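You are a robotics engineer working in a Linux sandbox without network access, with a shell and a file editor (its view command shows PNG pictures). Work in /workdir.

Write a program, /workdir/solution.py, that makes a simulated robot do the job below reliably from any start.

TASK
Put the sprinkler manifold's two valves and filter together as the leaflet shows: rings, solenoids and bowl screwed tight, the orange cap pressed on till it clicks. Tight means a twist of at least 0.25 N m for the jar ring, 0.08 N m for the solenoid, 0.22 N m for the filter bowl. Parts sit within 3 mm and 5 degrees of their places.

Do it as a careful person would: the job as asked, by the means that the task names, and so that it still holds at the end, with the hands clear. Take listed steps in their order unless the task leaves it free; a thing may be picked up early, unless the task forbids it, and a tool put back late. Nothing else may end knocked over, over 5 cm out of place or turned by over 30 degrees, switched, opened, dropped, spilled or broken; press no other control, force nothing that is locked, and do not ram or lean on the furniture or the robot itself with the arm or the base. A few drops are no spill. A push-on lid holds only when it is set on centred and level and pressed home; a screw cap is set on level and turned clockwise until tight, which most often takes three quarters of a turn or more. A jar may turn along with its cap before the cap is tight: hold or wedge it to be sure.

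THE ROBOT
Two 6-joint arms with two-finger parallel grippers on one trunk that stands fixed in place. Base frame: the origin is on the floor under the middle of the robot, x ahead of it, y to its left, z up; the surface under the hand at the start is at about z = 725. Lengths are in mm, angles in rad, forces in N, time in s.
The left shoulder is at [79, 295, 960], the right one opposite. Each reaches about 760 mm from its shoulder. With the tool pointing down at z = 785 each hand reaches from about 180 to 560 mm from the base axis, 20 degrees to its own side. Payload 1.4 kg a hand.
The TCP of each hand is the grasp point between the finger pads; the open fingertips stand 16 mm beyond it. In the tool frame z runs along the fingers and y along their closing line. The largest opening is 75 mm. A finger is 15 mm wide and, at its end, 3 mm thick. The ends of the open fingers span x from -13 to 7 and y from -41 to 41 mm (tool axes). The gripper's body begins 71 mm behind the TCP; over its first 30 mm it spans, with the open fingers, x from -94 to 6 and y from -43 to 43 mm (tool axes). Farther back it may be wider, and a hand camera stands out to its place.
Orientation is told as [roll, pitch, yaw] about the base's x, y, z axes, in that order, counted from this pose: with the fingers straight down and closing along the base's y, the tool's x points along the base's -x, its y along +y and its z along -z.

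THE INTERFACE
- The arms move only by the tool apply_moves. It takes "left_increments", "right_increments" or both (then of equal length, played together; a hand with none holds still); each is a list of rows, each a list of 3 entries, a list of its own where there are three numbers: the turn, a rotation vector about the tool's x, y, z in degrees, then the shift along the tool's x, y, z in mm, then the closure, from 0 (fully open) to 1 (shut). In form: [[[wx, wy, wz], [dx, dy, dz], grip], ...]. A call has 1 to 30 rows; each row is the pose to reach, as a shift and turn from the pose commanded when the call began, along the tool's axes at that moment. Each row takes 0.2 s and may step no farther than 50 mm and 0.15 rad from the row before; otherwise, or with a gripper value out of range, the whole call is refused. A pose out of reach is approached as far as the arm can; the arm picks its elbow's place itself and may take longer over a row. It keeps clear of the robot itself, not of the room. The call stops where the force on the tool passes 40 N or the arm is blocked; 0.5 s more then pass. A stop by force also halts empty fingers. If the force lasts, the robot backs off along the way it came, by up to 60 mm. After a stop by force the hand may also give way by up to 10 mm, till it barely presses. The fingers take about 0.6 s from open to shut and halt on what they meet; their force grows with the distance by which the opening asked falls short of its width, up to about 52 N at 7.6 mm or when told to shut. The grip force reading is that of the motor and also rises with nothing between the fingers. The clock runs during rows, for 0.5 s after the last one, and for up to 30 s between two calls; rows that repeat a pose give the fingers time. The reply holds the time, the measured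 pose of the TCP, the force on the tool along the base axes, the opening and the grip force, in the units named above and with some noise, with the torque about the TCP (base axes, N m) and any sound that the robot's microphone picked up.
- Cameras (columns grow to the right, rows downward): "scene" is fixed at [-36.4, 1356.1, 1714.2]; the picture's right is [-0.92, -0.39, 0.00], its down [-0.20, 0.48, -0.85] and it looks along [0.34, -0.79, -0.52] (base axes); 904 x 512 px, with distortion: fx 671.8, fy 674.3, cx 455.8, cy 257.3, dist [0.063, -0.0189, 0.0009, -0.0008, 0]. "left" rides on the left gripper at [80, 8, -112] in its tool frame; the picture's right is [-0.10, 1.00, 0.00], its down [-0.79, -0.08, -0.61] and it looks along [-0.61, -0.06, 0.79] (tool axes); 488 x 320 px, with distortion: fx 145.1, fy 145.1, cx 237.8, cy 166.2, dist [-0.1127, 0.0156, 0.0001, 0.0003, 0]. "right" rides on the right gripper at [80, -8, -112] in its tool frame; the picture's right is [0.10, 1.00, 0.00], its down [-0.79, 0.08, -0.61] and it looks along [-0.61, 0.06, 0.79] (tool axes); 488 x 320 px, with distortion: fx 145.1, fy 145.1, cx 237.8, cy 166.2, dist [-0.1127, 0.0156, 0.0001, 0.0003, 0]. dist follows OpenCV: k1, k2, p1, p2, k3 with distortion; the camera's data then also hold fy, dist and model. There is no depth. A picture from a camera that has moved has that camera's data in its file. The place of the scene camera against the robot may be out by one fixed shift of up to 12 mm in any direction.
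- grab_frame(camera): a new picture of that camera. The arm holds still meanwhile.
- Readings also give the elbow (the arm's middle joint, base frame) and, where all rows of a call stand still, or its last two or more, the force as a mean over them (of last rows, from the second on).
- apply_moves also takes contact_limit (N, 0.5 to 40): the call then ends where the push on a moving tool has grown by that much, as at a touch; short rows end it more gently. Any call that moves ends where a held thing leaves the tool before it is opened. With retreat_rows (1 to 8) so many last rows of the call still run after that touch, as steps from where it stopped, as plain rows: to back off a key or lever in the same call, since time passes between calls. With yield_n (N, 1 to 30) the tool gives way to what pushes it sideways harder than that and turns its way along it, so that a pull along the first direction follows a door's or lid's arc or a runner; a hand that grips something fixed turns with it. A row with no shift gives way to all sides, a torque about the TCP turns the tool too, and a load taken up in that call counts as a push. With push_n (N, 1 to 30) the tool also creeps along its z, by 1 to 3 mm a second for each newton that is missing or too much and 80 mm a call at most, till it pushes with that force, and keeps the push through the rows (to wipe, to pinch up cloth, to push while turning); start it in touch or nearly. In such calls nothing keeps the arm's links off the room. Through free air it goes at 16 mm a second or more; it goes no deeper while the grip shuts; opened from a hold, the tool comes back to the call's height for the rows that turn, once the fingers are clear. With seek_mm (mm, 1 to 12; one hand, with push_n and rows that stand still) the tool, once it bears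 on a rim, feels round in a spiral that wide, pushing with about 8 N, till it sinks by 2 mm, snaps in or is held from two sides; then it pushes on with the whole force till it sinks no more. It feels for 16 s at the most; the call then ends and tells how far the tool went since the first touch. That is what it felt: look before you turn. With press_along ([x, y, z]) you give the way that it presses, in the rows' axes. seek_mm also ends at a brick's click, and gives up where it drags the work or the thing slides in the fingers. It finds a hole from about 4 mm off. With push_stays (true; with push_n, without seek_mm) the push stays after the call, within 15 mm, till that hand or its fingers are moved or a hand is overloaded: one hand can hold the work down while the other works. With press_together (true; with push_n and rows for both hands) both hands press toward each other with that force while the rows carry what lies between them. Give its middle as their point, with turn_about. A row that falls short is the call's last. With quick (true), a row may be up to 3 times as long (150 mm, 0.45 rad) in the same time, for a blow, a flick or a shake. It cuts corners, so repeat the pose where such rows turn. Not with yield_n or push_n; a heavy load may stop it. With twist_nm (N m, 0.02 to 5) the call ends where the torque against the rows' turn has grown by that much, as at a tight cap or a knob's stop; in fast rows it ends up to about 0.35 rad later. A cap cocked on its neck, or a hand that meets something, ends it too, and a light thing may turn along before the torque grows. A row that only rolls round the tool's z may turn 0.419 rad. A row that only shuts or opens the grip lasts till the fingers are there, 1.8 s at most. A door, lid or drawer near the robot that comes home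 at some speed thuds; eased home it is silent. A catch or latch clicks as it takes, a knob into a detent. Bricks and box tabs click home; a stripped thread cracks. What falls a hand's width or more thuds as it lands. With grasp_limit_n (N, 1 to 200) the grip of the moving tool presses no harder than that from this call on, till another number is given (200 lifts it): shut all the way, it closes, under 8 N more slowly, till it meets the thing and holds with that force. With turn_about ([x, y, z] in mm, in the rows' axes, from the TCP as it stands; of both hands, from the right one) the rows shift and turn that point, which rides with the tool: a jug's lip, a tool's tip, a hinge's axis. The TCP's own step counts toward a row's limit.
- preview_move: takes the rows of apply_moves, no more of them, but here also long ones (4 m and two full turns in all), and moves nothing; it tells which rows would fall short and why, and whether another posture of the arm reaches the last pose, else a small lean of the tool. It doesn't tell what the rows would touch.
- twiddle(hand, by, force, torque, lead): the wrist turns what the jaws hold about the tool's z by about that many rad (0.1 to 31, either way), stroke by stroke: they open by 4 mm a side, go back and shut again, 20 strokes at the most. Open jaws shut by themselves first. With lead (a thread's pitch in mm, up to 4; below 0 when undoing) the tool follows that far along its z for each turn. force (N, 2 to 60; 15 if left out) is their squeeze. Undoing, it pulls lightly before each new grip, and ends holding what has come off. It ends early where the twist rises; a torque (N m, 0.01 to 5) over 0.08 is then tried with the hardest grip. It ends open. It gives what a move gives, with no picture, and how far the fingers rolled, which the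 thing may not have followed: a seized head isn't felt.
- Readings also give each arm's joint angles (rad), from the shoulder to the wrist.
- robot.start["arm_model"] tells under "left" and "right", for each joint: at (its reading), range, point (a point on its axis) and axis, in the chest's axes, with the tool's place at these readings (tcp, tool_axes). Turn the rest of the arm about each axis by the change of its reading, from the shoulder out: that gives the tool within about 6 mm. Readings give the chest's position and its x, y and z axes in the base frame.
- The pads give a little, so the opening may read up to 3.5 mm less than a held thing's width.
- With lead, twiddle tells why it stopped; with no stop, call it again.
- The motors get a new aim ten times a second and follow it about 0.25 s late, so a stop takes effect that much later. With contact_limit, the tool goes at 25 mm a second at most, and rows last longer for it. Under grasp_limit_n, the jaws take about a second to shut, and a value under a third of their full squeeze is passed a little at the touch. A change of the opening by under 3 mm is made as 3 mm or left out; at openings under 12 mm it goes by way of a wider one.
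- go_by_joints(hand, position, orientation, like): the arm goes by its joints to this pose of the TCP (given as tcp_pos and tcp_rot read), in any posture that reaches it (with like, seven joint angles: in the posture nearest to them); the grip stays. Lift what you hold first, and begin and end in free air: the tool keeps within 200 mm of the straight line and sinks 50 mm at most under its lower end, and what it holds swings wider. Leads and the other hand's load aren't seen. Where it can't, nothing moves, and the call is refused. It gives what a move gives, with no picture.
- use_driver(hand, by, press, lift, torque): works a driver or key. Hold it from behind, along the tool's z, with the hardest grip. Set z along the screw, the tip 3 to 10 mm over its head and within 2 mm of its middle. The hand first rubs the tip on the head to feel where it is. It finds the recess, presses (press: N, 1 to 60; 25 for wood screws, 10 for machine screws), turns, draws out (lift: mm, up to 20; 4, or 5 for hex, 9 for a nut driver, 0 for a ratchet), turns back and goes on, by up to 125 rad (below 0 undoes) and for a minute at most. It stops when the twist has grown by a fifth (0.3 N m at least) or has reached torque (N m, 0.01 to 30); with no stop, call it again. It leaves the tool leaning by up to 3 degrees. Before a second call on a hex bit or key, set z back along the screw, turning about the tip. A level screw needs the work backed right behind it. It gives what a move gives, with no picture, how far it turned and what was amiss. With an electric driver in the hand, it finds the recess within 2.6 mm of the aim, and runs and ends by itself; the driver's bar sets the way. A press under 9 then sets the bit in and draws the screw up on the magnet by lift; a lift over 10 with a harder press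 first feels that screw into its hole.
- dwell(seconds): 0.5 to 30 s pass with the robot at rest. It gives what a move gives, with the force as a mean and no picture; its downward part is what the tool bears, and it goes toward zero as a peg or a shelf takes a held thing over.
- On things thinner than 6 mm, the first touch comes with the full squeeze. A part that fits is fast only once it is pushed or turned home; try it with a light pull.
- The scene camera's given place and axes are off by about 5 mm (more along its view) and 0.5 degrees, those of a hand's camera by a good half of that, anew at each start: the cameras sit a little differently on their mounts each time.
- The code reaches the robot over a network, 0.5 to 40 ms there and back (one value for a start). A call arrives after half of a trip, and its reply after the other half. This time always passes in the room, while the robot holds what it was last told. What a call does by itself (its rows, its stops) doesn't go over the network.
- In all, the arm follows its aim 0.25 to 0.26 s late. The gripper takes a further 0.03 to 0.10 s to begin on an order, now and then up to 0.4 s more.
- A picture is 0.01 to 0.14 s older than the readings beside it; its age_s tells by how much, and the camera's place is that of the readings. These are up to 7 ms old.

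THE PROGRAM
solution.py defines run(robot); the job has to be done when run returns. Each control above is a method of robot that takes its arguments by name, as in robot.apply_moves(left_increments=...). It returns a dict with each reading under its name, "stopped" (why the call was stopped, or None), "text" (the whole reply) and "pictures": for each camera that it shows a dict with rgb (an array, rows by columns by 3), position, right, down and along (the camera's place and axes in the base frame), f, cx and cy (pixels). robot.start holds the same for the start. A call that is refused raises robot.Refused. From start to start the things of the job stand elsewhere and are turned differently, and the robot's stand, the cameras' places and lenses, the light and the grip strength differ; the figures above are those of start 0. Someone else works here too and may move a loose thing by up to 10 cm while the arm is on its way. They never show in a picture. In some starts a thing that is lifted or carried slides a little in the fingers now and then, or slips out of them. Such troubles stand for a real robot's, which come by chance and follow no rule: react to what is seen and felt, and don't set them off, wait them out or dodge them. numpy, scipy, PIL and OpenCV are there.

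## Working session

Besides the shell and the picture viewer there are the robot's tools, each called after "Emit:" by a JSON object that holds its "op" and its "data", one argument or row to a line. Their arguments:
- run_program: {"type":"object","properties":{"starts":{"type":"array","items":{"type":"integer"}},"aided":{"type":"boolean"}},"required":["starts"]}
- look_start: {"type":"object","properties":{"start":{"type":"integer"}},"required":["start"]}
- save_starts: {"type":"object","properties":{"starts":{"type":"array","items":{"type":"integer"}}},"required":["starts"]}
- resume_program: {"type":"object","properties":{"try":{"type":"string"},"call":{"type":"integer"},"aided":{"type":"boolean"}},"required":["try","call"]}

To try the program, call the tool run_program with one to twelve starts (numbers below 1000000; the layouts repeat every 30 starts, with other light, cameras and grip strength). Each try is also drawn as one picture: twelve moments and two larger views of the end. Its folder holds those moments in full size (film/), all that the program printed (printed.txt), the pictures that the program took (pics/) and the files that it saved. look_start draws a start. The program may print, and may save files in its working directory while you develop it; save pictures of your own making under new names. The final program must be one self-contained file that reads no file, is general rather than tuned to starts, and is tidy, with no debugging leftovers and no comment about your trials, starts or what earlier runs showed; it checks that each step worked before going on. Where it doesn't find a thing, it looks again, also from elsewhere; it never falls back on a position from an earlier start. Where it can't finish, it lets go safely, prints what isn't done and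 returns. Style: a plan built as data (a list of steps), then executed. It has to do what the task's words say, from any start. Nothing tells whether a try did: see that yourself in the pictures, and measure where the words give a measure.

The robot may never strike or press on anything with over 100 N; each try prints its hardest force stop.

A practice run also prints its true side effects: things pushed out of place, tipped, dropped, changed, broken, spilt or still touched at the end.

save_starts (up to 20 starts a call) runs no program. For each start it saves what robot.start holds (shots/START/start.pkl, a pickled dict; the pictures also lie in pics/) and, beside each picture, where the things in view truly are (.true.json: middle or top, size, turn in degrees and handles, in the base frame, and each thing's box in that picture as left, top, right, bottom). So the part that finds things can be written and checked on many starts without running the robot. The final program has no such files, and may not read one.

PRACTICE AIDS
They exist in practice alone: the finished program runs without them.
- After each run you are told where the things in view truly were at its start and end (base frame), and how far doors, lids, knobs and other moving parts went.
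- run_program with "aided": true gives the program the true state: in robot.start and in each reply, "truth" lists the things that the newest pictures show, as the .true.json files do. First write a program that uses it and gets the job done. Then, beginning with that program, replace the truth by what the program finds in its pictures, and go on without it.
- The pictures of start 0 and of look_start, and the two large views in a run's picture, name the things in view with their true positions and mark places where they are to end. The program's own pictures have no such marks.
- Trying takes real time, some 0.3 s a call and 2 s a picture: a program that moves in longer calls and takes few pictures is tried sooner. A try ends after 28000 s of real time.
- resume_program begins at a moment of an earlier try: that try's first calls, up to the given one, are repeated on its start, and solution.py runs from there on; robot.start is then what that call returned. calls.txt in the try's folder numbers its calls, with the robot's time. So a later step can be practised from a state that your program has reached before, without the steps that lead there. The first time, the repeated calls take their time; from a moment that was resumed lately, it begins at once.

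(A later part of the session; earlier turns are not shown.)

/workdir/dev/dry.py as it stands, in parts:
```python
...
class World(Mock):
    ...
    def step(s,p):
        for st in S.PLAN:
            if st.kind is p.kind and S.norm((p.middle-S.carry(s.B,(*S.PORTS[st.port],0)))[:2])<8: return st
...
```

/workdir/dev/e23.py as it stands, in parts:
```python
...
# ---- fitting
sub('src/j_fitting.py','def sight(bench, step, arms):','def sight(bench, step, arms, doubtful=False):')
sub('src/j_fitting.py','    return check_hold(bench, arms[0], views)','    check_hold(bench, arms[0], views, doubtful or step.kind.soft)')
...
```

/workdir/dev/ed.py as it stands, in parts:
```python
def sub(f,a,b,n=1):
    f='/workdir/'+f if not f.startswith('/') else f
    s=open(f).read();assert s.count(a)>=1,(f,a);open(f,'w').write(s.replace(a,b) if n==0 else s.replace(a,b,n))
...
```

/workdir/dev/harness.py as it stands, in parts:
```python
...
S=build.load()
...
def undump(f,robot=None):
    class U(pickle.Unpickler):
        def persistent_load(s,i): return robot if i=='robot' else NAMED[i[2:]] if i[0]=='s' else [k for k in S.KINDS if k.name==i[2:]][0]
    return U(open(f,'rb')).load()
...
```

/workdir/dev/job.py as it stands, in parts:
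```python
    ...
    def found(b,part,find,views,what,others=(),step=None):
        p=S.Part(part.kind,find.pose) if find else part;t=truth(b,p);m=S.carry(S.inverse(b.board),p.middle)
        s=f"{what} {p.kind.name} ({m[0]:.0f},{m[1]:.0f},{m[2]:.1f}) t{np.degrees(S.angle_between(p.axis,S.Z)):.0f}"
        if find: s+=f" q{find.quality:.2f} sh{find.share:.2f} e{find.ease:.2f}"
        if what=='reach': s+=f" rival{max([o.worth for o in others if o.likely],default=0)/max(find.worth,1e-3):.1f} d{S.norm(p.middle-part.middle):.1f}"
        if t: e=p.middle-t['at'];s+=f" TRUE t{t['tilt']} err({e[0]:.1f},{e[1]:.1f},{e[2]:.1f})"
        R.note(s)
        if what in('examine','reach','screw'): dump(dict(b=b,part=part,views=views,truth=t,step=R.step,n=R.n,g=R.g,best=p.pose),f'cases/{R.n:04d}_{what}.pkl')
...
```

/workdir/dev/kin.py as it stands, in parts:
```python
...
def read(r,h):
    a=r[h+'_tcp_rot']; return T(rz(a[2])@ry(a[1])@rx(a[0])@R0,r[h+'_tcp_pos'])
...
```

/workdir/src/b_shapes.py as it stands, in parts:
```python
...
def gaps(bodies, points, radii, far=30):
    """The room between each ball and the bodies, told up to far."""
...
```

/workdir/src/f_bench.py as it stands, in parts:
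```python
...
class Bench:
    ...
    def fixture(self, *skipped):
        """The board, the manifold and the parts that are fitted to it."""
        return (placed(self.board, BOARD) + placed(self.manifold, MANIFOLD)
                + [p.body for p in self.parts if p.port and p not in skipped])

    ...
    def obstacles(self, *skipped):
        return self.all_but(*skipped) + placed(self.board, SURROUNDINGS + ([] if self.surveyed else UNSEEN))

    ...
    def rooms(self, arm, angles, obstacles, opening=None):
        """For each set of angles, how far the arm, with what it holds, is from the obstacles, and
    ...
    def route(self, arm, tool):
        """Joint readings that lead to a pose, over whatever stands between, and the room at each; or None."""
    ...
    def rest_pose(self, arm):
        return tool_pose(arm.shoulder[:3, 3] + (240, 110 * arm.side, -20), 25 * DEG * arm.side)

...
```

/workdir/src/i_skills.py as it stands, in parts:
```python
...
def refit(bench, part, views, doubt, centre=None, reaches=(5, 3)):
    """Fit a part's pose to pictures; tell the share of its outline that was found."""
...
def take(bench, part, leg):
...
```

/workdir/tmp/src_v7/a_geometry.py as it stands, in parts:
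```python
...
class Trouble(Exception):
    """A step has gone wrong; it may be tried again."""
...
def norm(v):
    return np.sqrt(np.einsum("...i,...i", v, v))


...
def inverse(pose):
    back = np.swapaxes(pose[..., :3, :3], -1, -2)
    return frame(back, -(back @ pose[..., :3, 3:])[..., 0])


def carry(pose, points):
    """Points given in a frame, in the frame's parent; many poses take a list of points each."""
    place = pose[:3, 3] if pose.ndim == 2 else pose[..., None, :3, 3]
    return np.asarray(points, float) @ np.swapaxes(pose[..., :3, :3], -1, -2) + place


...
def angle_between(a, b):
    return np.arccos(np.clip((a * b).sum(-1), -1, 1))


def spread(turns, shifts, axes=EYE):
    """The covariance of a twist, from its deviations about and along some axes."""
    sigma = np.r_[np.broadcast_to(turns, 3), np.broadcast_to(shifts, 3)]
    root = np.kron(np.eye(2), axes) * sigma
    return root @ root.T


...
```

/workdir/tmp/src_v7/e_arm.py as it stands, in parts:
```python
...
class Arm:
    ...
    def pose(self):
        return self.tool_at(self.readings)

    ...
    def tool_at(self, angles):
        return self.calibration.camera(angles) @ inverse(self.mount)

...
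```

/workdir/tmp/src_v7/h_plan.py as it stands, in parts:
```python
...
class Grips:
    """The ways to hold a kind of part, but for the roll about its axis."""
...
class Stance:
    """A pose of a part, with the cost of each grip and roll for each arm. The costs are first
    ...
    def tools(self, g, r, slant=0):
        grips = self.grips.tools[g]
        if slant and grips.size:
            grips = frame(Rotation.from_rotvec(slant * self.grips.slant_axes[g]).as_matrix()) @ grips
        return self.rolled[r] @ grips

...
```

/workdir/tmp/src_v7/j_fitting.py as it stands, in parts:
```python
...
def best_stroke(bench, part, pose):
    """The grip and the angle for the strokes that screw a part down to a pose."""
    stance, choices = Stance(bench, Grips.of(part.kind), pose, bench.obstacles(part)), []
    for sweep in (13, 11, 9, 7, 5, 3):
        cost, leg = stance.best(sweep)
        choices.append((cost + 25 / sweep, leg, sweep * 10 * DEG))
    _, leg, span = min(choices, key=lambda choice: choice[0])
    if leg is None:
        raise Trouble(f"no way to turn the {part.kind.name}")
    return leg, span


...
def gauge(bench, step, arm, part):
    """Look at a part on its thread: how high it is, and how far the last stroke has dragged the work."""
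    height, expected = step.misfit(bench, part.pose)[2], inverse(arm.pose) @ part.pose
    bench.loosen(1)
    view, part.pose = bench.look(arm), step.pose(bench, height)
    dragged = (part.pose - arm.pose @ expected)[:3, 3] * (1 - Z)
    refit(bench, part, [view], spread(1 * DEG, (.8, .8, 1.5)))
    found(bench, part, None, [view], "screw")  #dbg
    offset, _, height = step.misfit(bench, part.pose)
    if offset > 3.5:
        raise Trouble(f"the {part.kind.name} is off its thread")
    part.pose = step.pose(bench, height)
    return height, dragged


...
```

```bash
cd /workdir/dev; cat > e2.py <<'EOF'
from ed import *
sub('src/j_fitting.py','''    stance, choices = Stance(bench, Grips.of(part.kind), pose, bench.obstacles(part)), []
    for sweep''','''    stance, choices = Stance(bench, Grips.of(part.kind), pose, bench.obstacles(part)), []
    for costs, arm in zip(stance.costs, bench.arms):
        # A camera close behind a neighbour sees too little.
        eyes = (stance.rolled @ stance.grips.tools[:, None] @ arm.mount)[..., :3, 3]
        costs += (50 - gaps(bench.fixture(part), eyes, 0, 50)) / 5
    for sweep''')
sub('src/j_fitting.py','''    refit(bench, part, [view], spread(1 * DEG, (.8, .8, 1.5)))
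    found(bench, part, None''','''    if not view.trusted or norm(dragged) > 7:
        raise Trouble(f"the {part.kind.name} is not seen where it was let go of")
    refit(bench, part, [view], spread(1 * DEG, (.8, .8, 1.5)))
    found(bench, part, None''')
EOF
python e2.py; cat pack.py build.py; cat job.py | head -150
```

```text
"""one self-contained traced solution.py"""
import glob
srcs=[(f,open(f).read()) for f in sorted(glob.glob('/workdir/src/[a-z]_*.py'))]
out=f'''import sys,types
SOURCES={srcs!r}
HARNESS={open('harness.py').read()!r}
JOB={open('job.py').read()!r}
def module(name):
    sys.modules[name]=types.ModuleType(name);return sys.modules[name]
def load():
    m=module('sol')
    for n in 'note seen_by mark state sounds found troubled'.split(): setattr(m,n,lambda *a:None)
    for f,s in SOURCES: exec(compile(s,f,'exec'),m.__dict__)
    return m
def run(robot):
    module('build').load=load
    exec(compile(HARNESS,'harness','exec'),module('harness').__dict__)
    exec(compile(JOB,'job','exec'),module('job').__dict__)
    sys.modules['job'].whole(robot)
'''
open('/workdir/solution.py','w').write(out)
"""python build.py  -> writes solution.py (final, debug lines stripped) ; load() -> module with debug lines"""
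import glob,sys,types,re
def source(debug):
    parts=[open(f).read() for f in sorted(glob.glob('/workdir/src/[a-z]_*.py'))]
    s='\n\n'.join(parts)
    return s if debug else ''.join(l for l in s.splitlines(True) if not l.rstrip().endswith('#dbg'))
def load():
    m=types.ModuleType('sol');sys.modules['sol']=m
    m.note=lambda *a:None;m.seen_by=lambda *a:None;m.mark=lambda *a:None;m.state=lambda *a:None;m.sounds=lambda *a:None;m.found=lambda *a:None;m.troubled=lambda *a:None
    for f in sorted(glob.glob('/workdir/src/[a-z]_*.py')): exec(compile(open(f).read(),f,'exec'),m.__dict__)
    return m
if __name__=='__main__': open('/workdir/solution.py','w').write(source(False))
from harness import *
import re
def sounds(arm): return [l for l in arm.reply['text'].splitlines() if not l.startswith(('left','right','chest','time_s','taken'))]
def hooks(R):
    R.step=0;R.g=R.__dict__.get('g');os.makedirs('cases',exist_ok=True)
    def truth(b,part):
        if R.g is None:
            for l in R.log:
                for t in l.get('truth') or []:
                    if t['name']=='gasket' and 'centre' in t and R.g is None: R.g=t['centre']
        if R.g is None or not R.truth: return None
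        W=b.board@S.inverse(S.shift(R.g[0]+8,R.g[1]+212,737))
        T=[dict(t,at=S.carry(W,t['centre']),W=W) for t in R.truth if KIND.get(t['name']) is part.kind and 'centre' in t]
        return min(T,key=lambda t:S.norm(t['at']-part.middle)) if T else None
    def found(b,part,find,views,what,others=(),step=None):
        p=S.Part(part.kind,find.pose) if find else part;t=truth(b,p);m=S.carry(S.inverse(b.board),p.middle)
        s=f"{what} {p.kind.name} ({m[0]:.0f},{m[1]:.0f},{m[2]:.1f}) t{np.degrees(S.angle_between(p.axis,S.Z)):.0f}"
        if find: s+=f" q{find.quality:.2f} sh{find.share:.2f} e{find.ease:.2f}"
        if what=='reach': s+=f" rival{max([o.worth for o in others if o.likely],default=0)/max(find.worth,1e-3):.1f} d{S.norm(p.middle-part.middle):.1f}"
        if t: e=p.middle-t['at'];s+=f" TRUE t{t['tilt']} err({e[0]:.1f},{e[1]:.1f},{e[2]:.1f})"
        R.note(s)
        if what in('examine','reach','screw'): dump(dict(b=b,part=part,views=views,truth=t,step=R.step,n=R.n,g=R.g,best=p.pose),f'cases/{R.n:04d}_{what}.pkl')
    def state(b,arm,step,what):
        M=S.inverse(step.pose(b,0))@arm.pose@arm.hold
        R.note(what,np.r_[M[:3,3],np.degrees(M[:2,2])],'lag',arm.aim[:3,3]-arm.pose[:3,3],*sounds(arm))
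    def mark(b,part,views):
        t=truth(b,part)
        if t: R.note('held err',part.middle-t['at'],'tilt',round(np.degrees(S.angle_between(part.axis,S.Z))),t['tilt'])
        dump(dict(b=b,part=part,views=views,truth=t,step=R.step,n=R.n,g=R.g,best=part.pose),f'cases/{R.n:04d}_hold.pkl')
    def troubled(b,step,e):
        R.note('TROUBLE',step.kind.name,repr(e),'<'.join(f.name for f in traceback.extract_tb(e.__traceback__)[:0:-1]))
    S.found,S.state,S.mark,S.sounds,S.troubled=found,state,mark,sounds,troubled
    inner=getattr(S,'inner',S.carry_out);S.inner=inner
    def carry_out(b,step):
        R.b=b;R.step=S.PLAN.index(step);R.note('BEGIN',R.step,step.kind.name,step.port,'t',round(R.log[-1].get('time_s',0)) if R.log else 0);dump(dict(b=b,step=R.step,n=R.n,g=R.g),f'cases/{R.n:04d}_begin.pkl');inner(b,step)
    S.carry_out=carry_out
def whole(robot):
    R=begin(robot);hooks(R)
    try: S.run(R)
    except Exception: R.note('CRASH',traceback.format_exc())
    finally: R.views=[];end(R,R.__dict__.get('b'))
def resume(robot,f,last=16,plan=None):
    R=begin(robot);c=undump(f,R);R.n=c['n'];R.g=c['g'];hooks(R);b=c['b']
    try:
        for step in plan or S.PLAN[c['step']:last]: S.carry_out(b,step)
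    except Exception: R.note('CRASH',traceback.format_exc())
    finally: R.views=[];end(R,b)
```

```bash
cd /workdir/dev; cat > t89.py <<'EOF'
from harness import *
import glob,time
for r,n in (('88',306),('76',None),('75',None),('77',None)):
    fs=sorted(glob.glob(f'../runs/026_start{r}/cases/*_screw.pkl'))
    seen=set()
    for f in fs:
        c=undump(f)
        if c['step'] in seen or c['step'] not in (6,10): continue
        seen.add(c['step']);b=c['b'];part=c['part'];step=S.PLAN[c['step']]
        t=time.time();leg,span=S.best_stroke(b,part,step.pose(b,step.home))
        eye=(leg.take@leg.arm.mount)[:3,3]
        print(r,c['step'],leg.arm.hand,round(span/S.DEG),'tilt',round(S.angle_between(leg.take[:3,2],-S.Z)/S.DEG),'d',S.gaps(b.fixture(part),eye[None],0,200).round(),round(time.time()-t,1))
# route after bonnet
c=undump('../runs/026_start86/cases/0206_examine.pkl');b=c['b'];arm=b.arms[1];c['part'].pose=c['best']
print(b.rooms(arm,arm.readings[None],b.obstacles()))
path,room=b.route(arm,b.rest_pose(arm))
R=b.rooms(arm,path,b.obstacles())
for t,x in list(zip(arm.tool_at(path),R))[:14]: print(np.round(S.carry(S.inverse(b.board),t[:3,3])),x.round(1))
EOF
python t89.py
```

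```text
88 6 right 90 tilt 35 d [51.] 1.9
76 6 right 110 tilt 30 d [49.] 1.5
76 10 right 130 tilt 55 d [50.] 1.1
75 6 right 90 tilt 35 d [53.] 2.6
75 10 right 110 tilt 50 d [54.] 0.7
77 6 right 110 tilt 35 d [49.] 2.5
77 10 right 110 tilt 50 d [55.] 0.7
[[ 9.78 17.24]]
[ 31.  -2. 104.] [10.3 15.9]
[ 30.  -2. 111.] [11.4 15.4]
[ 28.  -3. 118.] [15.8 14.8]
[ 27.  -4. 125.] [21.8 14.3]
[ 25.  -4. 133.] [28.3 13.7]
[ 22.  -5. 140.] [30.  13.2]
[ 21. -14. 139.] [30. 21.]
[ 19. -24. 139.] [30.  28.7]
[ 17. -34. 139.] [30. 30.]
[ 15. -43. 139.] [30. 30.]
[ 12. -52. 138.] [30. 30.]
[ 10. -61. 138.] [30. 30.]
[  7. -70. 138.] [30. 30.]
[  3. -79. 138.] [30. 30.]
```

```bash
cd /workdir/dev; cp -r ../src ../tmp/src_v8; python build.py; python -m pyflakes ../solution.py 2>&1 | head; python -c "
import ast;ast.parse(open('/workdir/solution.py').read())"; grep -c "" ../solution.py; cp ../solution.py ../tmp/clean_v8.py; timeout 100 python dry.py 0 2>&1 | tail -8 | cut -c1-200; python pack.py
```

```text
python3.13: No module named pyflakes
2553
```

```bash
cd /workdir/dev; cat dry.py | tail -15; ls -t ../tmp | head -5; ls -t | head -5
```

```text
                if st and st.fasten and not st.torque and abs(T[2,3]-737-st.rest-12)<18 and S.norm((T[:3,3]-p.middle)[:2])<25 and len(k[h+'_increments'])<4: p.pose=s.B@S.shift(*S.PORTS[st.port],st.home)
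        return s.rep(h)
    def want(s,p): return p if p.kind is S.PLAN[s.R.step].kind else None
    def grab_frame(s,camera):
        r=super().grab_frame(camera);r['truth']=[dict(name=p.kind.name,centre=p.middle.round().tolist(),tilt=0) for p in s.parts];return r
M=World(i)
ow=S.open_width
def ow2(r):
    if sys._getframe(1).f_code.co_name in('reach_for','screw'): M.w=2*r
    return ow(r)
S.open_width=ow2
oh=job.hooks
def hk(R): M.R=R;oh(R)
job.hooks=hk
job.whole(M)
dry0
clean_v8.py
src_v8
a.jpg
src_v7
t89.py
e2.py
t88.py
e1.py
t87.py
```

```bash
cd /workdir/tmp/dry0; ls -la | head; grep -E "BEGIN|TROUBLE|CRASH" trace.txt | head -20; tail -3 trace.txt | cut -c1-200
```

```text
total 40
drwxr-xr-x  3 agent agent  4096 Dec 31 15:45 .
drwxr-xr-x 13 agent agent  4096 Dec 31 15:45 ..
drwxr-xr-x  2 agent agent  4096 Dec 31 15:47 cases
-rw-r--r--  1 agent agent 28304 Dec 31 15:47 trace.txt
32 BEGIN 0 diaphragm middle valve t 0
61 BEGIN 1 diaphragm right valve t 0
91 BEGIN 2 spring middle valve t 0
121 BEGIN 3 spring right valve t 0
150 BEGIN 4 bonnet middle valve t 0
178 BEGIN 5 bonnet right valve t 0
206 BEGIN 6 jar ring middle valve t 0
281 BEGIN 7 jar ring right valve t 0
356 BEGIN 8 plunger middle valve t 0
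391 look right share 0.77 fits 1 step [-0.02  0.03 -0.04  0.02 -0.04 -0.05] man [ 0.01  0.06 -0.02]
393 look right share 0.8 fits 1 step [-0.02  0.01 -0.02 -0.05 -0.13  0.02] man [ 0.01  0.05 -0.02]
393 examine plunger (40,0,87.9) t1 q-0.02 sh0.23 e1.10 TRUE t0 err(9.9,-3.9,72.9)
```

Emit:
{"op": "run_program", "data": {
  "starts": [116,99,118,109,112,114,119,93,97,100,104,110],
  "aided": false
}}

```text
start 116: the program ran to its end; ended at 1859 s after 1081 calls; force stops 0; side effects: none; picture: runs/027_start116/film.png
truly, at the start (base frame, mm): diaphragm middle [453.0, 69.0, 750.0], turned 95.0 degrees; spring middle [361.0, -68.0, 734.0], turned 56.0 degrees; bonnet middle [517.0, 134.0, 760.0], turned 37.0 degrees; plunger middle [489.0, -293.0, 752.0], turned 61.0 degrees; diaphragm middle [356.0, 37.0, 738.0], turned -174.0 degrees; spring middle [375.0, -225.0, 734.0], turned -57.0 degrees; bonnet middle [530.0, 54.0, 760.0], turned -90.0 degrees; plunger middle [510.0, -255.0, 752.0], turned 153.0 degrees; gasket middle [532.0, -362.0, 747.0], turned -90.0 degrees; filter screen middle [508.0, -439.0, 772.0], turned -44.0 degrees; jar ring middle [665.0, 163.0, 744.0], turned -142.0 degrees; solenoid middle [413.0, -109.0, 750.0], turned 128.0 degrees; jar ring middle [628.0, 46.0, 746.0], turned -90.0 degrees; solenoid middle [355.0, -296.0, 738.0], turned 155.0 degrees; filter bowl middle [598.0, -433.0, 759.0], turned 101.0 degrees; flush cap middle [463.0, -358.0, 744.0], turned -60.0 degrees
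truly, at the end (base frame, mm): bonnet middle [584.0, -236.0, 807.0], turned -11.0 degrees; bonnet middle [585.0, -150.0, 807.0], turned -118.0 degrees; gasket middle [585.0, -64.0, 775.0], turned -57.0 degrees; jar ring middle [584.0, -236.0, 786.0], turned 102.0 degrees; solenoid middle [585.0, -150.0, 848.0], turned 140.0 degrees; jar ring middle [584.0, -150.0, 786.0], turned -132.0 degrees; solenoid middle [584.0, -236.0, 848.0], turned -32.0 degrees; filter bowl middle [585.0, -64.0, 822.0], turned -149.0 degrees; flush cap middle [585.0, -64.0, 864.0], turned -28.0 degrees; black tray middle [520.0, 350.0, 740.0], turned -90.0 degrees; folded teal t-shirt middle [526.0, -627.0, 777.0], turned -90.0 degrees; folded teal t-shirt middle [530.0, -632.0, 756.0], turned -89.0 degrees; folded teal t-shirt middle [533.0, -628.0, 735.0], turned -91.0 degrees; manifold board middle [545.0, -150.0, 738.0], turned -90.0 degrees; sprinkler manifold middle [589.0, -150.0, 762.0], turned -90.0 degrees
The valves and the filter are put together.

start 99: the program ran to its end; ended at 2240 s after 1368 calls; force stops 0; side effects: none; picture: runs/027_start99/film.png
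truly, at the start (base frame, mm): diaphragm middle [346.0, 251.0, 738.0], turned 164.0 degrees; spring middle [410.0, 169.0, 746.0], turned 20.0 degrees; bonnet middle [360.0, 334.0, 748.0], turned 18.0 degrees; plunger middle [465.0, -33.0, 752.0], turned 145.0 degrees; diaphragm middle [431.0, 334.0, 750.0], turned 65.0 degrees; spring middle [376.0, 131.0, 734.0], turned -125.0 degrees; bonnet middle [530.0, 254.0, 760.0], turned -90.0 degrees; plunger middle [350.0, 169.0, 740.0], turned -141.0 degrees; gasket middle [532.0, -162.0, 747.0], turned -90.0 degrees; filter screen middle [522.0, -262.0, 772.0], turned -144.0 degrees; jar ring middle [609.0, 332.0, 746.0], turned -3.0 degrees; solenoid middle [342.0, 30.0, 738.0], turned 41.0 degrees; jar ring middle [628.0, 246.0, 746.0], turned -90.0 degrees; solenoid middle [417.0, -63.0, 750.0], turned 13.0 degrees; filter bowl middle [599.0, -230.0, 759.0], turned 9.0 degrees; flush cap middle [428.0, -237.0, 744.0], turned -85.0 degrees
truly, at the end (base frame, mm): bonnet middle [582.0, -37.0, 807.0], turned -65.0 degrees; bonnet middle [581.0, 49.0, 807.0], turned -117.0 degrees; gasket middle [579.0, 135.0, 775.0], turned -63.0 degrees; jar ring middle [581.0, -36.0, 786.0], turned -59.0 degrees; solenoid middle [581.0, 49.0, 848.0], turned -50.0 degrees; jar ring middle [580.0, 50.0, 786.0], turned -111.0 degrees; solenoid middle [582.0, -37.0, 848.0], turned -154.0 degrees; filter bowl middle [579.0, 136.0, 822.0], turned -98.0 degrees; flush cap middle [579.0, 136.0, 864.0], turned -50.0 degrees; folded teal t-shirt middle [526.0, -427.0, 777.0], turned -90.0 degrees; folded teal t-shirt middle [530.0, -432.0, 756.0], turned -89.0 degrees; yellow towel middle [495.0, 542.0, 749.0], its own corners [[603.0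, 532.0, 730.0], [556.0, 631.0, 730.0], [395.0, 590.0, 774.0], [453.0, 424.0, 747.0]], 23% lying open; folded teal t-shirt middle [533.0, -428.0, 735.0], turned -91.0 degrees; black tray middle [520.0, 550.0, 740.0], turned -90.0 degrees
gasket, filter: the fingers missed the gasket
The valves and the filter are put together.

start 118: the program ran to its end; ended at 2087 s after 1183 calls; force stops 0; side effects: none; picture: runs/027_start118/film.png
truly, at the start (base frame, mm): diaphragm middle [440.0, 230.0, 750.0], turned -90.0 degrees; spring middle [392.0, -114.0, 732.0], turned -175.0 degrees; bonnet middle [373.0, 250.0, 748.0], turned 73.0 degrees; plunger middle [404.0, -49.0, 752.0], turned 16.0 degrees; diaphragm middle [412.0, 167.0, 750.0], turned 175.0 degrees; spring middle [468.0, -221.0, 746.0], turned -27.0 degrees; bonnet middle [530.0, 154.0, 760.0], turned -90.0 degrees; plunger middle [345.0, 18.0, 740.0], turned 164.0 degrees; gasket middle [532.0, -262.0, 747.0], turned -90.0 degrees; filter screen middle [578.0, -358.0, 772.0], turned -43.0 degrees; jar ring middle [627.0, 258.0, 746.0], turned 95.0 degrees; solenoid middle [519.0, -204.0, 750.0], turned -4.0 degrees; jar ring middle [628.0, 146.0, 746.0], turned -90.0 degrees; solenoid middle [446.0, -271.0, 750.0], turned 30.0 degrees; filter bowl middle [664.0, -343.0, 756.0], turned 79.0 degrees; flush cap middle [378.0, -162.0, 732.0], turned 131.0 degrees
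truly, at the end (base frame, mm): bonnet middle [583.0, -136.0, 807.0], turned 39.0 degrees; bonnet middle [582.0, -50.0, 807.0], turned -97.0 degrees; gasket middle [580.0, 36.0, 775.0], turned -100.0 degrees; jar ring middle [583.0, -136.0, 786.0], turned 18.0 degrees; solenoid middle [582.0, -50.0, 848.0], turned -150.0 degrees; jar ring middle [581.0, -50.0, 786.0], turned -119.0 degrees; solenoid middle [583.0, -136.0, 848.0], turned 172.0 degrees; filter bowl middle [580.0, 36.0, 822.0], turned 62.0 degrees; flush cap middle [580.0, 36.0, 864.0], turned 144.0 degrees; yellow towel middle [495.0, 442.0, 749.0], its own corners [[603.0, 432.0, 730.0], [556.0, 531.0, 730.0], [395.0, 490.0, 774.0], [453.0, 324.0, 747.0]], 23% lying open; black tray middle [520.0, 450.0, 740.0], turned -90.0 degrees; folded teal t-shirt middle [526.0, -527.0, 777.0], turned -90.0 degrees; folded teal t-shirt middle [530.0, -532.0, 756.0], turned -89.0 degrees; folded teal t-shirt middle [533.0, -528.0, 735.0], turned -91.0 degrees
diaphragm, middle valve: the diaphragm slipped out of the fingers
The valves and the filter are put together.

start 109: the program ran to its end; ended at 2163 s after 1240 calls; force stops 0; side effects: none; picture: runs/027_start109/film.png
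truly, at the start (base frame, mm): diaphragm middle [494.0, 69.0, 750.0], turned 61.0 degrees; spring middle [404.0, -52.0, 734.0], turned -123.0 degrees; bonnet middle [539.0, 148.0, 760.0], turned -61.0 degrees; plunger middle [548.0, -207.0, 752.0], turned -131.0 degrees; diaphragm middle [405.0, 85.0, 738.0], turned 162.0 degrees; spring middle [427.0, -194.0, 734.0], turned -76.0 degrees; bonnet middle [580.0, 54.0, 760.0], turned -90.0 degrees; plunger middle [563.0, -297.0, 752.0], turned 109.0 degrees; gasket middle [582.0, -362.0, 747.0], turned -90.0 degrees; filter screen middle [544.0, -453.0, 772.0], turned 142.0 degrees; jar ring middle [692.0, 141.0, 746.0], turned 127.0 degrees; solenoid middle [460.0, -41.0, 750.0], turned 115.0 degrees; jar ring middle [678.0, 46.0, 746.0], turned -90.0 degrees; solenoid middle [488.0, -440.0, 750.0], turned -97.0 degrees; filter bowl middle [702.0, -415.0, 759.0], turned 76.0 degrees; flush cap middle [437.0, -357.0, 732.0], turned -109.0 degrees
truly, at the end (base frame, mm): bonnet middle [632.0, -236.0, 807.0], turned -90.0 degrees; bonnet middle [632.0, -150.0, 807.0], turned -56.0 degrees; gasket middle [632.0, -64.0, 775.0], turned -104.0 degrees; jar ring middle [632.0, -150.0, 786.0], turned 60.0 degrees; solenoid middle [632.0, -150.0, 848.0], turned 173.0 degrees; jar ring middle [632.0, -236.0, 786.0], turned -151.0 degrees; solenoid middle [632.0, -236.0, 848.0], turned -152.0 degrees; filter bowl middle [632.0, -64.0, 822.0], turned -107.0 degrees; flush cap middle [632.0, -64.0, 864.0], turned -81.0 degrees; yellow towel middle [545.0, 342.0, 749.0], its own corners [[653.0, 332.0, 730.0], [606.0, 431.0, 730.0], [445.0, 390.0, 774.0], [503.0, 224.0, 747.0]], 23% lying open; black tray middle [570.0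, 350.0, 740.0], turned -90.0 degrees; folded teal t-shirt middle [576.0, -627.0, 777.0], turned -90.0 degrees; folded teal t-shirt middle [580.0, -632.0, 756.0], turned -89.0 degrees; folded teal t-shirt middle [583.0, -628.0, 735.0], turned -91.0 degrees; manifold board middle [592.0, -150.0, 738.0], turned -90.0 degrees
diaphragm, middle valve: the diaphragm has moved
diaphragm, middle valve: the diaphragm has moved
bonnet, middle valve: the hand is held back
filter bowl, filter: a move is out of reach
The valves and the filter are put together.

start 112: the program ran to its end; ended at 2056 s after 1204 calls; force stops 0; side effects: none; picture: runs/027_start112/film.png
truly, at the start (base frame, mm): diaphragm middle [351.0, 217.0, 738.0], turned -47.0 degrees; spring middle [349.0, 15.0, 734.0], turned 34.0 degrees; bonnet middle [341.0, 297.0, 748.0], turned 115.0 degrees; plunger middle [391.0, 14.0, 740.0], turned 140.0 degrees; diaphragm middle [505.0, 332.0, 750.0], turned 45.0 degrees; spring middle [520.0, -97.0, 746.0], turned 30.0 degrees; bonnet middle [530.0, 254.0, 760.0], turned -90.0 degrees; plunger middle [389.0, -34.0, 740.0], turned -40.0 degrees; gasket middle [532.0, -162.0, 747.0], turned -90.0 degrees; filter screen middle [597.0, -272.0, 772.0], turned -45.0 degrees; jar ring middle [623.0, 372.0, 746.0], turned 175.0 degrees; solenoid middle [349.0, -22.0, 738.0], turned -16.0 degrees; jar ring middle [649.0, 267.0, 746.0], turned 148.0 degrees; solenoid middle [436.0, -235.0, 750.0], turned 144.0 degrees; filter bowl middle [656.0, -202.0, 759.0], turned 28.0 degrees; flush cap middle [424.0, -99.0, 744.0], turned -30.0 degrees
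truly, at the end (base frame, mm): bonnet middle [580.0, -36.0, 807.0], turned 75.0 degrees; bonnet middle [580.0, 50.0, 807.0], turned -117.0 degrees; gasket middle [580.0, 136.0, 775.0], turned -63.0 degrees; jar ring middle [580.0, 50.0, 786.0], turned 79.0 degrees; solenoid middle [580.0, 50.0, 848.0], turned 152.0 degrees; jar ring middle [580.0, -36.0, 786.0], turned 117.0 degrees; solenoid middle [580.0, -36.0, 848.0], turned 93.0 degrees; filter bowl middle [580.0, 136.0, 822.0], turned 147.0 degrees; flush cap middle [580.0, 136.0, 864.0], turned -3.0 degrees; folded teal t-shirt middle [526.0, -427.0, 777.0], turned -90.0 degrees; folded teal t-shirt middle [530.0, -432.0, 756.0], turned -89.0 degrees; folded teal t-shirt middle [533.0, -428.0, 735.0], turned -91.0 degrees; yellow towel middle [495.0, 542.0, 749.0], its own corners [[603.0, 532.0, 730.0], [556.0, 631.0, 730.0], [395.0, 590.0, 774.0], [453.0, 424.0, 747.0]], 23% lying open; black tray middle [520.0, 550.0, 740.0], turned -90.0 degrees
plunger, right valve: the plunger does not go in
The valves and the filter are put together.

start 114: the program ran to its end; ended at 2138 s after 1241 calls; force stops 0; side effects: none; picture: runs/027_start114/film.png
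truly, at the start (base frame, mm): diaphragm middle [497.0, 256.0, 750.0], turned -139.0 degrees; spring middle [418.0, 74.0, 734.0], turned -20.0 degrees; bonnet middle [580.0, 330.0, 760.0], turned -90.0 degrees; plunger middle [471.0, 169.0, 752.0], turned -119.0 degrees; diaphragm middle [411.0, 298.0, 738.0], turned 136.0 degrees; spring middle [407.0, -35.0, 734.0], turned -67.0 degrees; bonnet middle [567.0, 264.0, 760.0], turned 112.0 degrees; plunger middle [555.0, -91.0, 752.0], turned 28.0 degrees; gasket middle [582.0, -162.0, 747.0], turned -90.0 degrees; filter screen middle [532.0, -216.0, 772.0], turned -73.0 degrees; jar ring middle [678.0, 332.0, 746.0], turned -90.0 degrees; solenoid middle [398.0, 178.0, 738.0], turned -106.0 degrees; jar ring middle [678.0, 246.0, 746.0], turned -90.0 degrees; solenoid middle [453.0, -181.0, 750.0], turned 59.0 degrees; filter bowl middle [693.0, -254.0, 759.0], turned -47.0 degrees; flush cap middle [509.0, -122.0, 744.0], turned 69.0 degrees
truly, at the end (base frame, mm): bonnet middle [631.0, -37.0, 807.0], turned -118.0 degrees; bonnet middle [630.0, 49.0, 807.0], turned 93.0 degrees; gasket middle [629.0, 135.0, 775.0], turned -97.0 degrees; jar ring middle [631.0, -37.0, 786.0], turned -108.0 degrees; solenoid middle [630.0, 49.0, 848.0], turned -176.0 degrees; jar ring middle [630.0, 49.0, 786.0], turned -112.0 degrees; solenoid middle [631.0, -37.0, 848.0], turned -126.0 degrees; filter bowl middle [629.0, 135.0, 822.0], turned -101.0 degrees; flush cap middle [629.0, 135.0, 864.0], turned 110.0 degrees; folded teal t-shirt middle [576.0, -427.0, 777.0], turned -90.0 degrees; folded teal t-shirt middle [581.0, -432.0, 756.0], turned -89.0 degrees; yellow towel middle [544.0, 542.0, 749.0], its own corners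 [[653.0, 533.0, 730.0], [606.0, 631.0, 730.0], [445.0, 590.0, 774.0], [502.0, 424.0, 747.0]], 23% lying open; folded teal t-shirt middle [583.0, -428.0, 735.0], turned -91.0 degrees; black tray middle [570.0, 550.0, 740.0], turned -90.0 degrees
filter bowl, filter: no way to take the filter bowl
filter bowl, filter: no way to take the filter bowl
filter bowl, filter: no way to take the filter bowl
filter bowl, filter: no way to take the filter bowl
The valves and the filter are put together.

start 119: the program ran to its end; ended at 2027 s after 1185 calls; force stops 0; side effects: none; picture: runs/027_start119/film.png
truly, at the start (base frame, mm): diaphragm middle [439.0, 206.0, 750.0], turned 101.0 degrees; spring middle [482.0, -95.0, 746.0], turned -16.0 degrees; bonnet middle [518.0, 271.0, 760.0], turned -126.0 degrees; plunger middle [345.0, 47.0, 740.0], turned -70.0 degrees; diaphragm middle [377.0, 237.0, 738.0], turned 2.0 degrees; spring middle [388.0, 115.0, 734.0], turned -114.0 degrees; bonnet middle [530.0, 204.0, 760.0], turned -90.0 degrees; plunger middle [403.0, 35.0, 752.0], turned 62.0 degrees; gasket middle [532.0, -212.0, 747.0], turned -90.0 degrees; filter screen middle [477.0, -291.0, 772.0], turned -73.0 degrees; jar ring middle [598.0, 312.0, 746.0], turned 73.0 degrees; solenoid middle [358.0, -86.0, 738.0], turned -138.0 degrees; jar ring middle [628.0, 196.0, 746.0], turned -90.0 degrees; solenoid middle [371.0, -238.0, 738.0], turned -173.0 degrees; filter bowl middle [615.0, -238.0, 759.0], turned -45.0 degrees; flush cap middle [352.0, -276.0, 732.0], turned -10.0 degrees
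truly, at the end (base frame, mm): bonnet middle [582.0, -86.0, 807.0], turned -165.0 degrees; bonnet middle [582.0, 0.0, 807.0], turned -117.0 degrees; gasket middle [580.0, 86.0, 775.0], turned -89.0 degrees; jar ring middle [582.0, -86.0, 786.0], turned -9.0 degrees; solenoid middle [582.0, 0.0, 848.0], turned 80.0 degrees; jar ring middle [581.0, 0.0, 786.0], turned -125.0 degrees; solenoid middle [582.0, -86.0, 848.0], turned -138.0 degrees; filter bowl middle [580.0, 86.0, 822.0], turned 150.0 degrees; flush cap middle [580.0, 86.0, 864.0], turned 43.0 degrees; folded teal t-shirt middle [526.0, -477.0, 777.0], turned -90.0 degrees; yellow towel middle [495.0, 492.0, 749.0], its own corners [[603.0, 482.0, 730.0], [556.0, 581.0, 730.0], [395.0, 540.0, 774.0], [453.0, 374.0, 747.0]], 23% lying open; folded teal t-shirt middle [530.0, -482.0, 756.0], turned -89.0 degrees; folded teal t-shirt middle [533.0, -478.0, 735.0], turned -91.0 degrees; black tray middle [520.0, 500.0, 740.0], turned -90.0 degrees
gasket, filter: the gasket slipped out of the fingers
The valves and the filter are put together.

start 93: the program ran to its end; ended at 2296 s after 1344 calls; force stops 0; side effects: none; picture: runs/027_start93/film.png
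truly, at the start (base frame, mm): diaphragm middle [379.0, 219.0, 738.0], turned -36.0 degrees; spring middle [494.0, -141.0, 746.0], turned -97.0 degrees; bonnet middle [353.0, 134.0, 748.0], turned -159.0 degrees; plunger middle [348.0, -140.0, 740.0], turned 28.0 degrees; diaphragm middle [453.0, 223.0, 750.0], turned -179.0 degrees; spring middle [390.0, 43.0, 732.0], turned -90.0 degrees; bonnet middle [560.0, 154.0, 760.0], turned -94.0 degrees; plunger middle [366.0, -40.0, 740.0], turned 114.0 degrees; gasket middle [532.0, -262.0, 747.0], turned -90.0 degrees; filter screen middle [563.0, -320.0, 772.0], turned -150.0 degrees; jar ring middle [628.0, 232.0, 746.0], turned -90.0 degrees; solenoid middle [421.0, -125.0, 750.0], turned -163.0 degrees; jar ring middle [628.0, 146.0, 746.0], turned -90.0 degrees; solenoid middle [458.0, -300.0, 750.0], turned 0.0 degrees; filter bowl middle [654.0, -354.0, 759.0], turned -103.0 degrees; flush cap middle [367.0, -200.0, 732.0], turned -35.0 degrees
truly, at the end (base frame, mm): bonnet middle [581.0, -136.0, 807.0], turned 160.0 degrees; bonnet middle [581.0, -49.0, 807.0], turned -118.0 degrees; gasket middle [580.0, 37.0, 775.0], turned -58.0 degrees; jar ring middle [581.0, -49.0, 786.0], turned -127.0 degrees; solenoid middle [581.0, -49.0, 848.0], turned 156.0 degrees; jar ring middle [581.0, -135.0, 786.0], turned -164.0 degrees; solenoid middle [581.0, -136.0, 848.0], turned 158.0 degrees; filter bowl middle [580.0, 37.0, 822.0], turned 156.0 degrees; flush cap middle [580.0, 37.0, 865.0], turned -72.0 degrees; yellow towel middle [495.0, 442.0, 749.0], its own corners [[603.0, 432.0, 730.0], [556.0, 531.0, 730.0], [395.0, 490.0, 774.0], [453.0, 324.0, 747.0]], 23% lying open; folded teal t-shirt middle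 [526.0, -527.0, 777.0], turned -90.0 degrees; black tray middle [520.0, 450.0, 740.0], turned -90.0 degrees; folded teal t-shirt middle [530.0, -532.0, 756.0], turned -89.0 degrees; folded teal t-shirt middle [533.0, -528.0, 735.0], turned -91.0 degrees
plunger, middle valve: the plunger does not go in
solenoid, right valve: the solenoid slipped out of the fingers
orange cap, filter: the orange cap has moved
orange cap, filter: the orange cap has moved
orange cap, filter: the orange cap has moved
orange cap, filter: the orange cap has moved
The valves and the filter are put together.

start 97: the program ran to its end; ended at 2107 s after 1180 calls; force stops 0; side effects: none; picture: runs/027_start97/film.png
truly, at the start (base frame, mm): diaphragm middle [372.0, 209.0, 738.0], turned 92.0 degrees; spring middle [352.0, 110.0, 734.0], turned -113.0 degrees; bonnet middle [530.0, 330.0, 760.0], turned -90.0 degrees; plunger middle [474.0, -33.0, 752.0], turned 59.0 degrees; diaphragm middle [343.0, 284.0, 738.0], turned 17.0 degrees; spring middle [501.0, -33.0, 746.0], turned 110.0 degrees; bonnet middle [530.0, 254.0, 760.0], turned -90.0 degrees; plunger middle [502.0, -108.0, 752.0], turned -171.0 degrees; gasket middle [532.0, -162.0, 747.0], turned -90.0 degrees; filter screen middle [491.0, -237.0, 772.0], turned -27.0 degrees; jar ring middle [632.0, 364.0, 746.0], turned -73.0 degrees; solenoid middle [371.0, 80.0, 738.0], turned 179.0 degrees; jar ring middle [628.0, 246.0, 746.0], turned -90.0 degrees; solenoid middle [434.0, -69.0, 750.0], turned -62.0 degrees; filter bowl middle [614.0, -186.0, 759.0], turned 73.0 degrees; flush cap middle [420.0, -287.0, 737.0], turned 3.0 degrees
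truly, at the end (base frame, mm): bonnet middle [580.0, -36.0, 807.0], turned -123.0 degrees; bonnet middle [579.0, 49.0, 807.0], turned -114.0 degrees; gasket middle [577.0, 136.0, 775.0], turned -44.0 degrees; jar ring middle [580.0, -36.0, 786.0], turned -121.0 degrees; solenoid middle [580.0, -36.0, 848.0], turned -90.0 degrees; jar ring middle [578.0, 50.0, 786.0], turned -120.0 degrees; solenoid middle [579.0, 49.0, 848.0], turned -116.0 degrees; filter bowl middle [577.0, 136.0, 822.0], turned -161.0 degrees; flush cap middle [577.0, 136.0, 865.0], turned 109.0 degrees; folded teal t-shirt middle [526.0, -427.0, 777.0], turned -90.0 degrees; folded teal t-shirt middle [531.0, -432.0, 756.0], turned -89.0 degrees; yellow towel middle [494.0, 542.0, 749.0], its own corners [[603.0, 533.0, 730.0], [556.0, 631.0, 730.0], [395.0, 590.0, 774.0], [452.0, 424.0, 747.0]], 23% lying open; folded teal t-shirt middle [533.0, -428.0, 735.0], turned -91.0 degrees; black tray middle [520.0, 550.0, 740.0], turned -90.0 degrees
plunger, right valve: the plunger does not go in
orange cap, filter: the orange cap has moved
The valves and the filter are put together.

start 100: the program ran to its end; ended at 2507 s after 1428 calls; force stops 0; side effects: none; picture: runs/027_start100/film.png
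truly, at the start (base frame, mm): diaphragm middle [424.0, 273.0, 750.0], turned 176.0 degrees; spring middle [369.0, 129.0, 734.0], turned -114.0 degrees; bonnet middle [377.0, 198.0, 748.0], turned 81.0 degrees; plunger middle [408.0, -24.0, 752.0], turned -172.0 degrees; diaphragm middle [466.0, 213.0, 750.0], turned -98.0 degrees; spring middle [385.0, 81.0, 734.0], turned 38.0 degrees; bonnet middle [556.0, 205.0, 760.0], turned 81.0 degrees; plunger middle [508.0, -153.0, 752.0], turned 103.0 degrees; gasket middle [532.0, -212.0, 747.0], turned -90.0 degrees; filter screen middle [668.0, -304.0, 772.0], turned -65.0 degrees; jar ring middle [628.0, 282.0, 746.0], turned -90.0 degrees; solenoid middle [369.0, -26.0, 738.0], turned 123.0 degrees; jar ring middle [628.0, 196.0, 746.0], turned -90.0 degrees; solenoid middle [359.0, -257.0, 738.0], turned 160.0 degrees; filter bowl middle [582.0, -289.0, 759.0], turned 159.0 degrees; flush cap middle [369.0, -314.0, 732.0], turned 10.0 degrees
truly, at the end (base frame, mm): bonnet middle [581.0, -87.0, 807.0], turned 70.0 degrees; bonnet middle [581.0, -1.0, 807.0], turned 68.0 degrees; gasket middle [580.0, 85.0, 775.0], turned -156.0 degrees; jar ring middle [581.0, -1.0, 786.0], turned -119.0 degrees; solenoid middle [581.0, -1.0, 848.0], turned -156.0 degrees; jar ring middle [582.0, -87.0, 786.0], turned -116.0 degrees; solenoid middle [581.0, -87.0, 848.0], turned -125.0 degrees; filter bowl middle [580.0, 85.0, 822.0], turned 42.0 degrees; flush cap middle [580.0, 85.0, 864.0], turned -28.0 degrees; yellow towel middle [495.0, 492.0, 749.0], its own corners [[603.0, 482.0, 730.0], [556.0, 581.0, 730.0], [395.0, 540.0, 774.0], [453.0, 374.0, 747.0]], 23% lying open; folded teal t-shirt middle [526.0, -477.0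, 777.0], turned -90.0 degrees; folded teal t-shirt middle [530.0, -482.0, 756.0], turned -89.0 degrees; black tray middle [520.0, 500.0, 740.0], turned -90.0 degrees; folded teal t-shirt middle [533.0, -478.0, 735.0], turned -91.0 degrees
gasket, filter: a move is out of reach
gasket, filter: a move is out of reach
orange cap, filter: the orange cap has moved
orange cap, filter: the orange cap does not go in
orange cap, filter: the orange cap has moved
orange cap, filter: the orange cap has moved
orange cap, filter: the orange cap has moved
orange cap, filter: the orange cap has moved
orange cap, filter: the orange cap has moved
orange cap, filter: the orange cap has moved
orange cap, filter: the orange cap has moved
orange cap, filter: the orange cap has moved
orange cap, filter: the orange cap has moved
The valves and the filter are put together.

start 104: the program ran to its end; ended at 2677 s after 1528 calls; force stops 0; side effects: none; picture: runs/027_start104/film.png
truly, at the start (base frame, mm): diaphragm middle [490.0, 230.0, 750.0], turned -90.0 degrees; spring middle [434.0, -100.0, 734.0], turned -24.0 degrees; bonnet middle [418.0, 249.0, 748.0], turned -8.0 degrees; plunger middle [400.0, -19.0, 740.0], turned -56.0 degrees; diaphragm middle [436.0, 124.0, 740.0], turned 76.0 degrees; spring middle [537.0, -137.0, 746.0], turned 100.0 degrees; bonnet middle [580.0, 154.0, 760.0], turned -90.0 degrees; plunger middle [481.0, -108.0, 752.0], turned 90.0 degrees; gasket middle [582.0, -262.0, 747.0], turned -90.0 degrees; filter screen middle [548.0, -322.0, 772.0], turned 141.0 degrees; jar ring middle [622.0, 240.0, 746.0], turned 62.0 degrees; solenoid middle [412.0, 31.0, 738.0], turned -123.0 degrees; jar ring middle [678.0, 146.0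, 746.0], turned -90.0 degrees; solenoid middle [429.0, -339.0, 738.0], turned 173.0 degrees; filter bowl middle [672.0, -324.0, 759.0], turned 107.0 degrees; flush cap middle [414.0, -212.0, 732.0], turned -10.0 degrees
truly, at the end (base frame, mm): bonnet middle [629.0, -130.0, 810.0], turned -41.0 degrees; bonnet middle [612.0, -45.0, 813.0], turned -96.0 degrees; gasket middle [593.0, 39.0, 784.0], turned -52.0 degrees; filter screen middle [689.0, 41.0, 765.0], turned 31.0 degrees; jar ring middle [611.0, -45.0, 792.0], turned 25.0 degrees; solenoid middle [614.0, -46.0, 854.0], turned -117.0 degrees; jar ring middle [628.0, -129.0, 789.0], turned -128.0 degrees; solenoid middle [631.0, -130.0, 851.0], turned -110.0 degrees; filter bowl middle [675.0, -323.0, 759.0], turned 55.0 degrees; flush cap middle [414.0, -212.0, 732.0], turned -10.0 degrees; black tray middle [570.0, 450.0, 740.0], turned -90.0 degrees; folded teal t-shirt middle [576.0, -527.0, 777.0], turned -90.0 degrees; folded teal t-shirt middle [580.0, -532.0, 756.0], turned -89.0 degrees; folded teal t-shirt middle [583.0, -528.0, 735.0], turned -91.0 degrees
bonnet, right valve: the hand is held back
jar ring, right valve: the jar ring slipped out of the fingers
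plunger, middle valve: the plunger does not go in
filter screen, filter: a move is out of reach
filter screen, filter: the filter screen has moved
filter screen, filter: the fingers missed the filter screen
filter screen, filter: the fingers missed the filter screen
filter screen, filter: the fingers missed the filter screen
filter screen, filter: no way to take the filter screen
filter screen, filter: no way to take the filter screen
filter screen, filter: the filter screen has moved
filter screen, filter: no way to take the filter screen
filter screen, filter: no way to take the filter screen
filter screen, filter: the filter screen has moved
filter screen, filter: no way to take the filter screen
filter screen, filter: no way to take the filter screen
filter screen, filter: the filter screen has moved
filter screen, filter: no way to take the filter screen
filter screen, filter: no way to take the filter screen
filter screen, filter: no way to take the filter screen
filter screen, filter: no way to take the filter screen
filter screen, filter: no way to take the filter screen
Given up: no way to take the filter screen. Not done: filter screen (filter); filter bowl (filter); orange cap (filter)

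start 110: the program ran to its end; ended at 353 s after 187 calls; force stops 0; side effects: none; picture: runs/027_start110/film.png
truly, at the start (base frame, mm): diaphragm middle [461.0, 256.0, 750.0], turned -3.0 degrees; spring middle [375.0, 130.0, 732.0], turned 91.0 degrees; bonnet middle [436.0, 336.0, 760.0], turned 93.0 degrees; plunger middle [387.0, 148.0, 740.0], turned 8.0 degrees; diaphragm middle [373.0, 288.0, 738.0], turned -84.0 degrees; spring middle [344.0, 83.0, 734.0], turned 43.0 degrees; bonnet middle [530.0, 254.0, 760.0], turned -90.0 degrees; plunger middle [415.0, 174.0, 752.0], turned 166.0 degrees; gasket middle [532.0, -162.0, 747.0], turned -90.0 degrees; filter screen middle [477.0, -259.0, 772.0], turned 29.0 degrees; jar ring middle [645.0, 363.0, 746.0], turned -173.0 degrees; solenoid middle [346.0, 27.0, 738.0], turned 172.0 degrees; jar ring middle [628.0, 246.0, 746.0], turned -90.0 degrees; solenoid middle [335.0, -167.0, 738.0], turned -99.0 degrees; filter bowl middle [623.0, -217.0, 759.0], turned 9.0 degrees; flush cap middle [366.0, -239.0, 732.0], turned 127.0 degrees
truly, at the end (base frame, mm): diaphragm middle [581.0, 49.0, 786.0], turned -22.0 degrees; spring middle [340.0, 214.0, 732.0], turned 180.0 degrees; bonnet middle [436.0, 336.0, 760.0], turned 93.0 degrees; plunger middle [387.0, 148.0, 740.0], turned 8.0 degrees; diaphragm middle [581.0, -36.0, 786.0], turned -121.0 degrees; spring middle [582.0, 49.0, 801.0], turned 87.0 degrees; bonnet middle [530.0, 254.0, 760.0], turned -90.0 degrees; plunger middle [415.0, 174.0, 752.0], turned 166.0 degrees; gasket middle [532.0, -162.0, 747.0], turned -90.0 degrees; filter screen middle [477.0, -259.0, 772.0], turned 29.0 degrees; jar ring middle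 [645.0, 363.0, 746.0], turned -173.0 degrees; solenoid middle [346.0, 27.0, 738.0], turned 172.0 degrees; jar ring middle [628.0, 246.0, 746.0], turned -90.0 degrees; solenoid middle [335.0, -167.0, 738.0], turned -99.0 degrees; filter bowl middle [623.0, -215.0, 759.0], turned 61.0 degrees; flush cap middle [366.0, -239.0, 732.0], turned 127.0 degrees
Given up: the spring is not to be found. Not done: spring (right valve); bonnet (middle valve); bonnet (right valve); jar ring (middle valve); jar ring (right valve); plunger (middle valve); plunger (right valve); solenoid (middle valve); solenoid (right valve); gasket (filter); filter screen (filter); filter bowl (filter); orange cap (filter)
```

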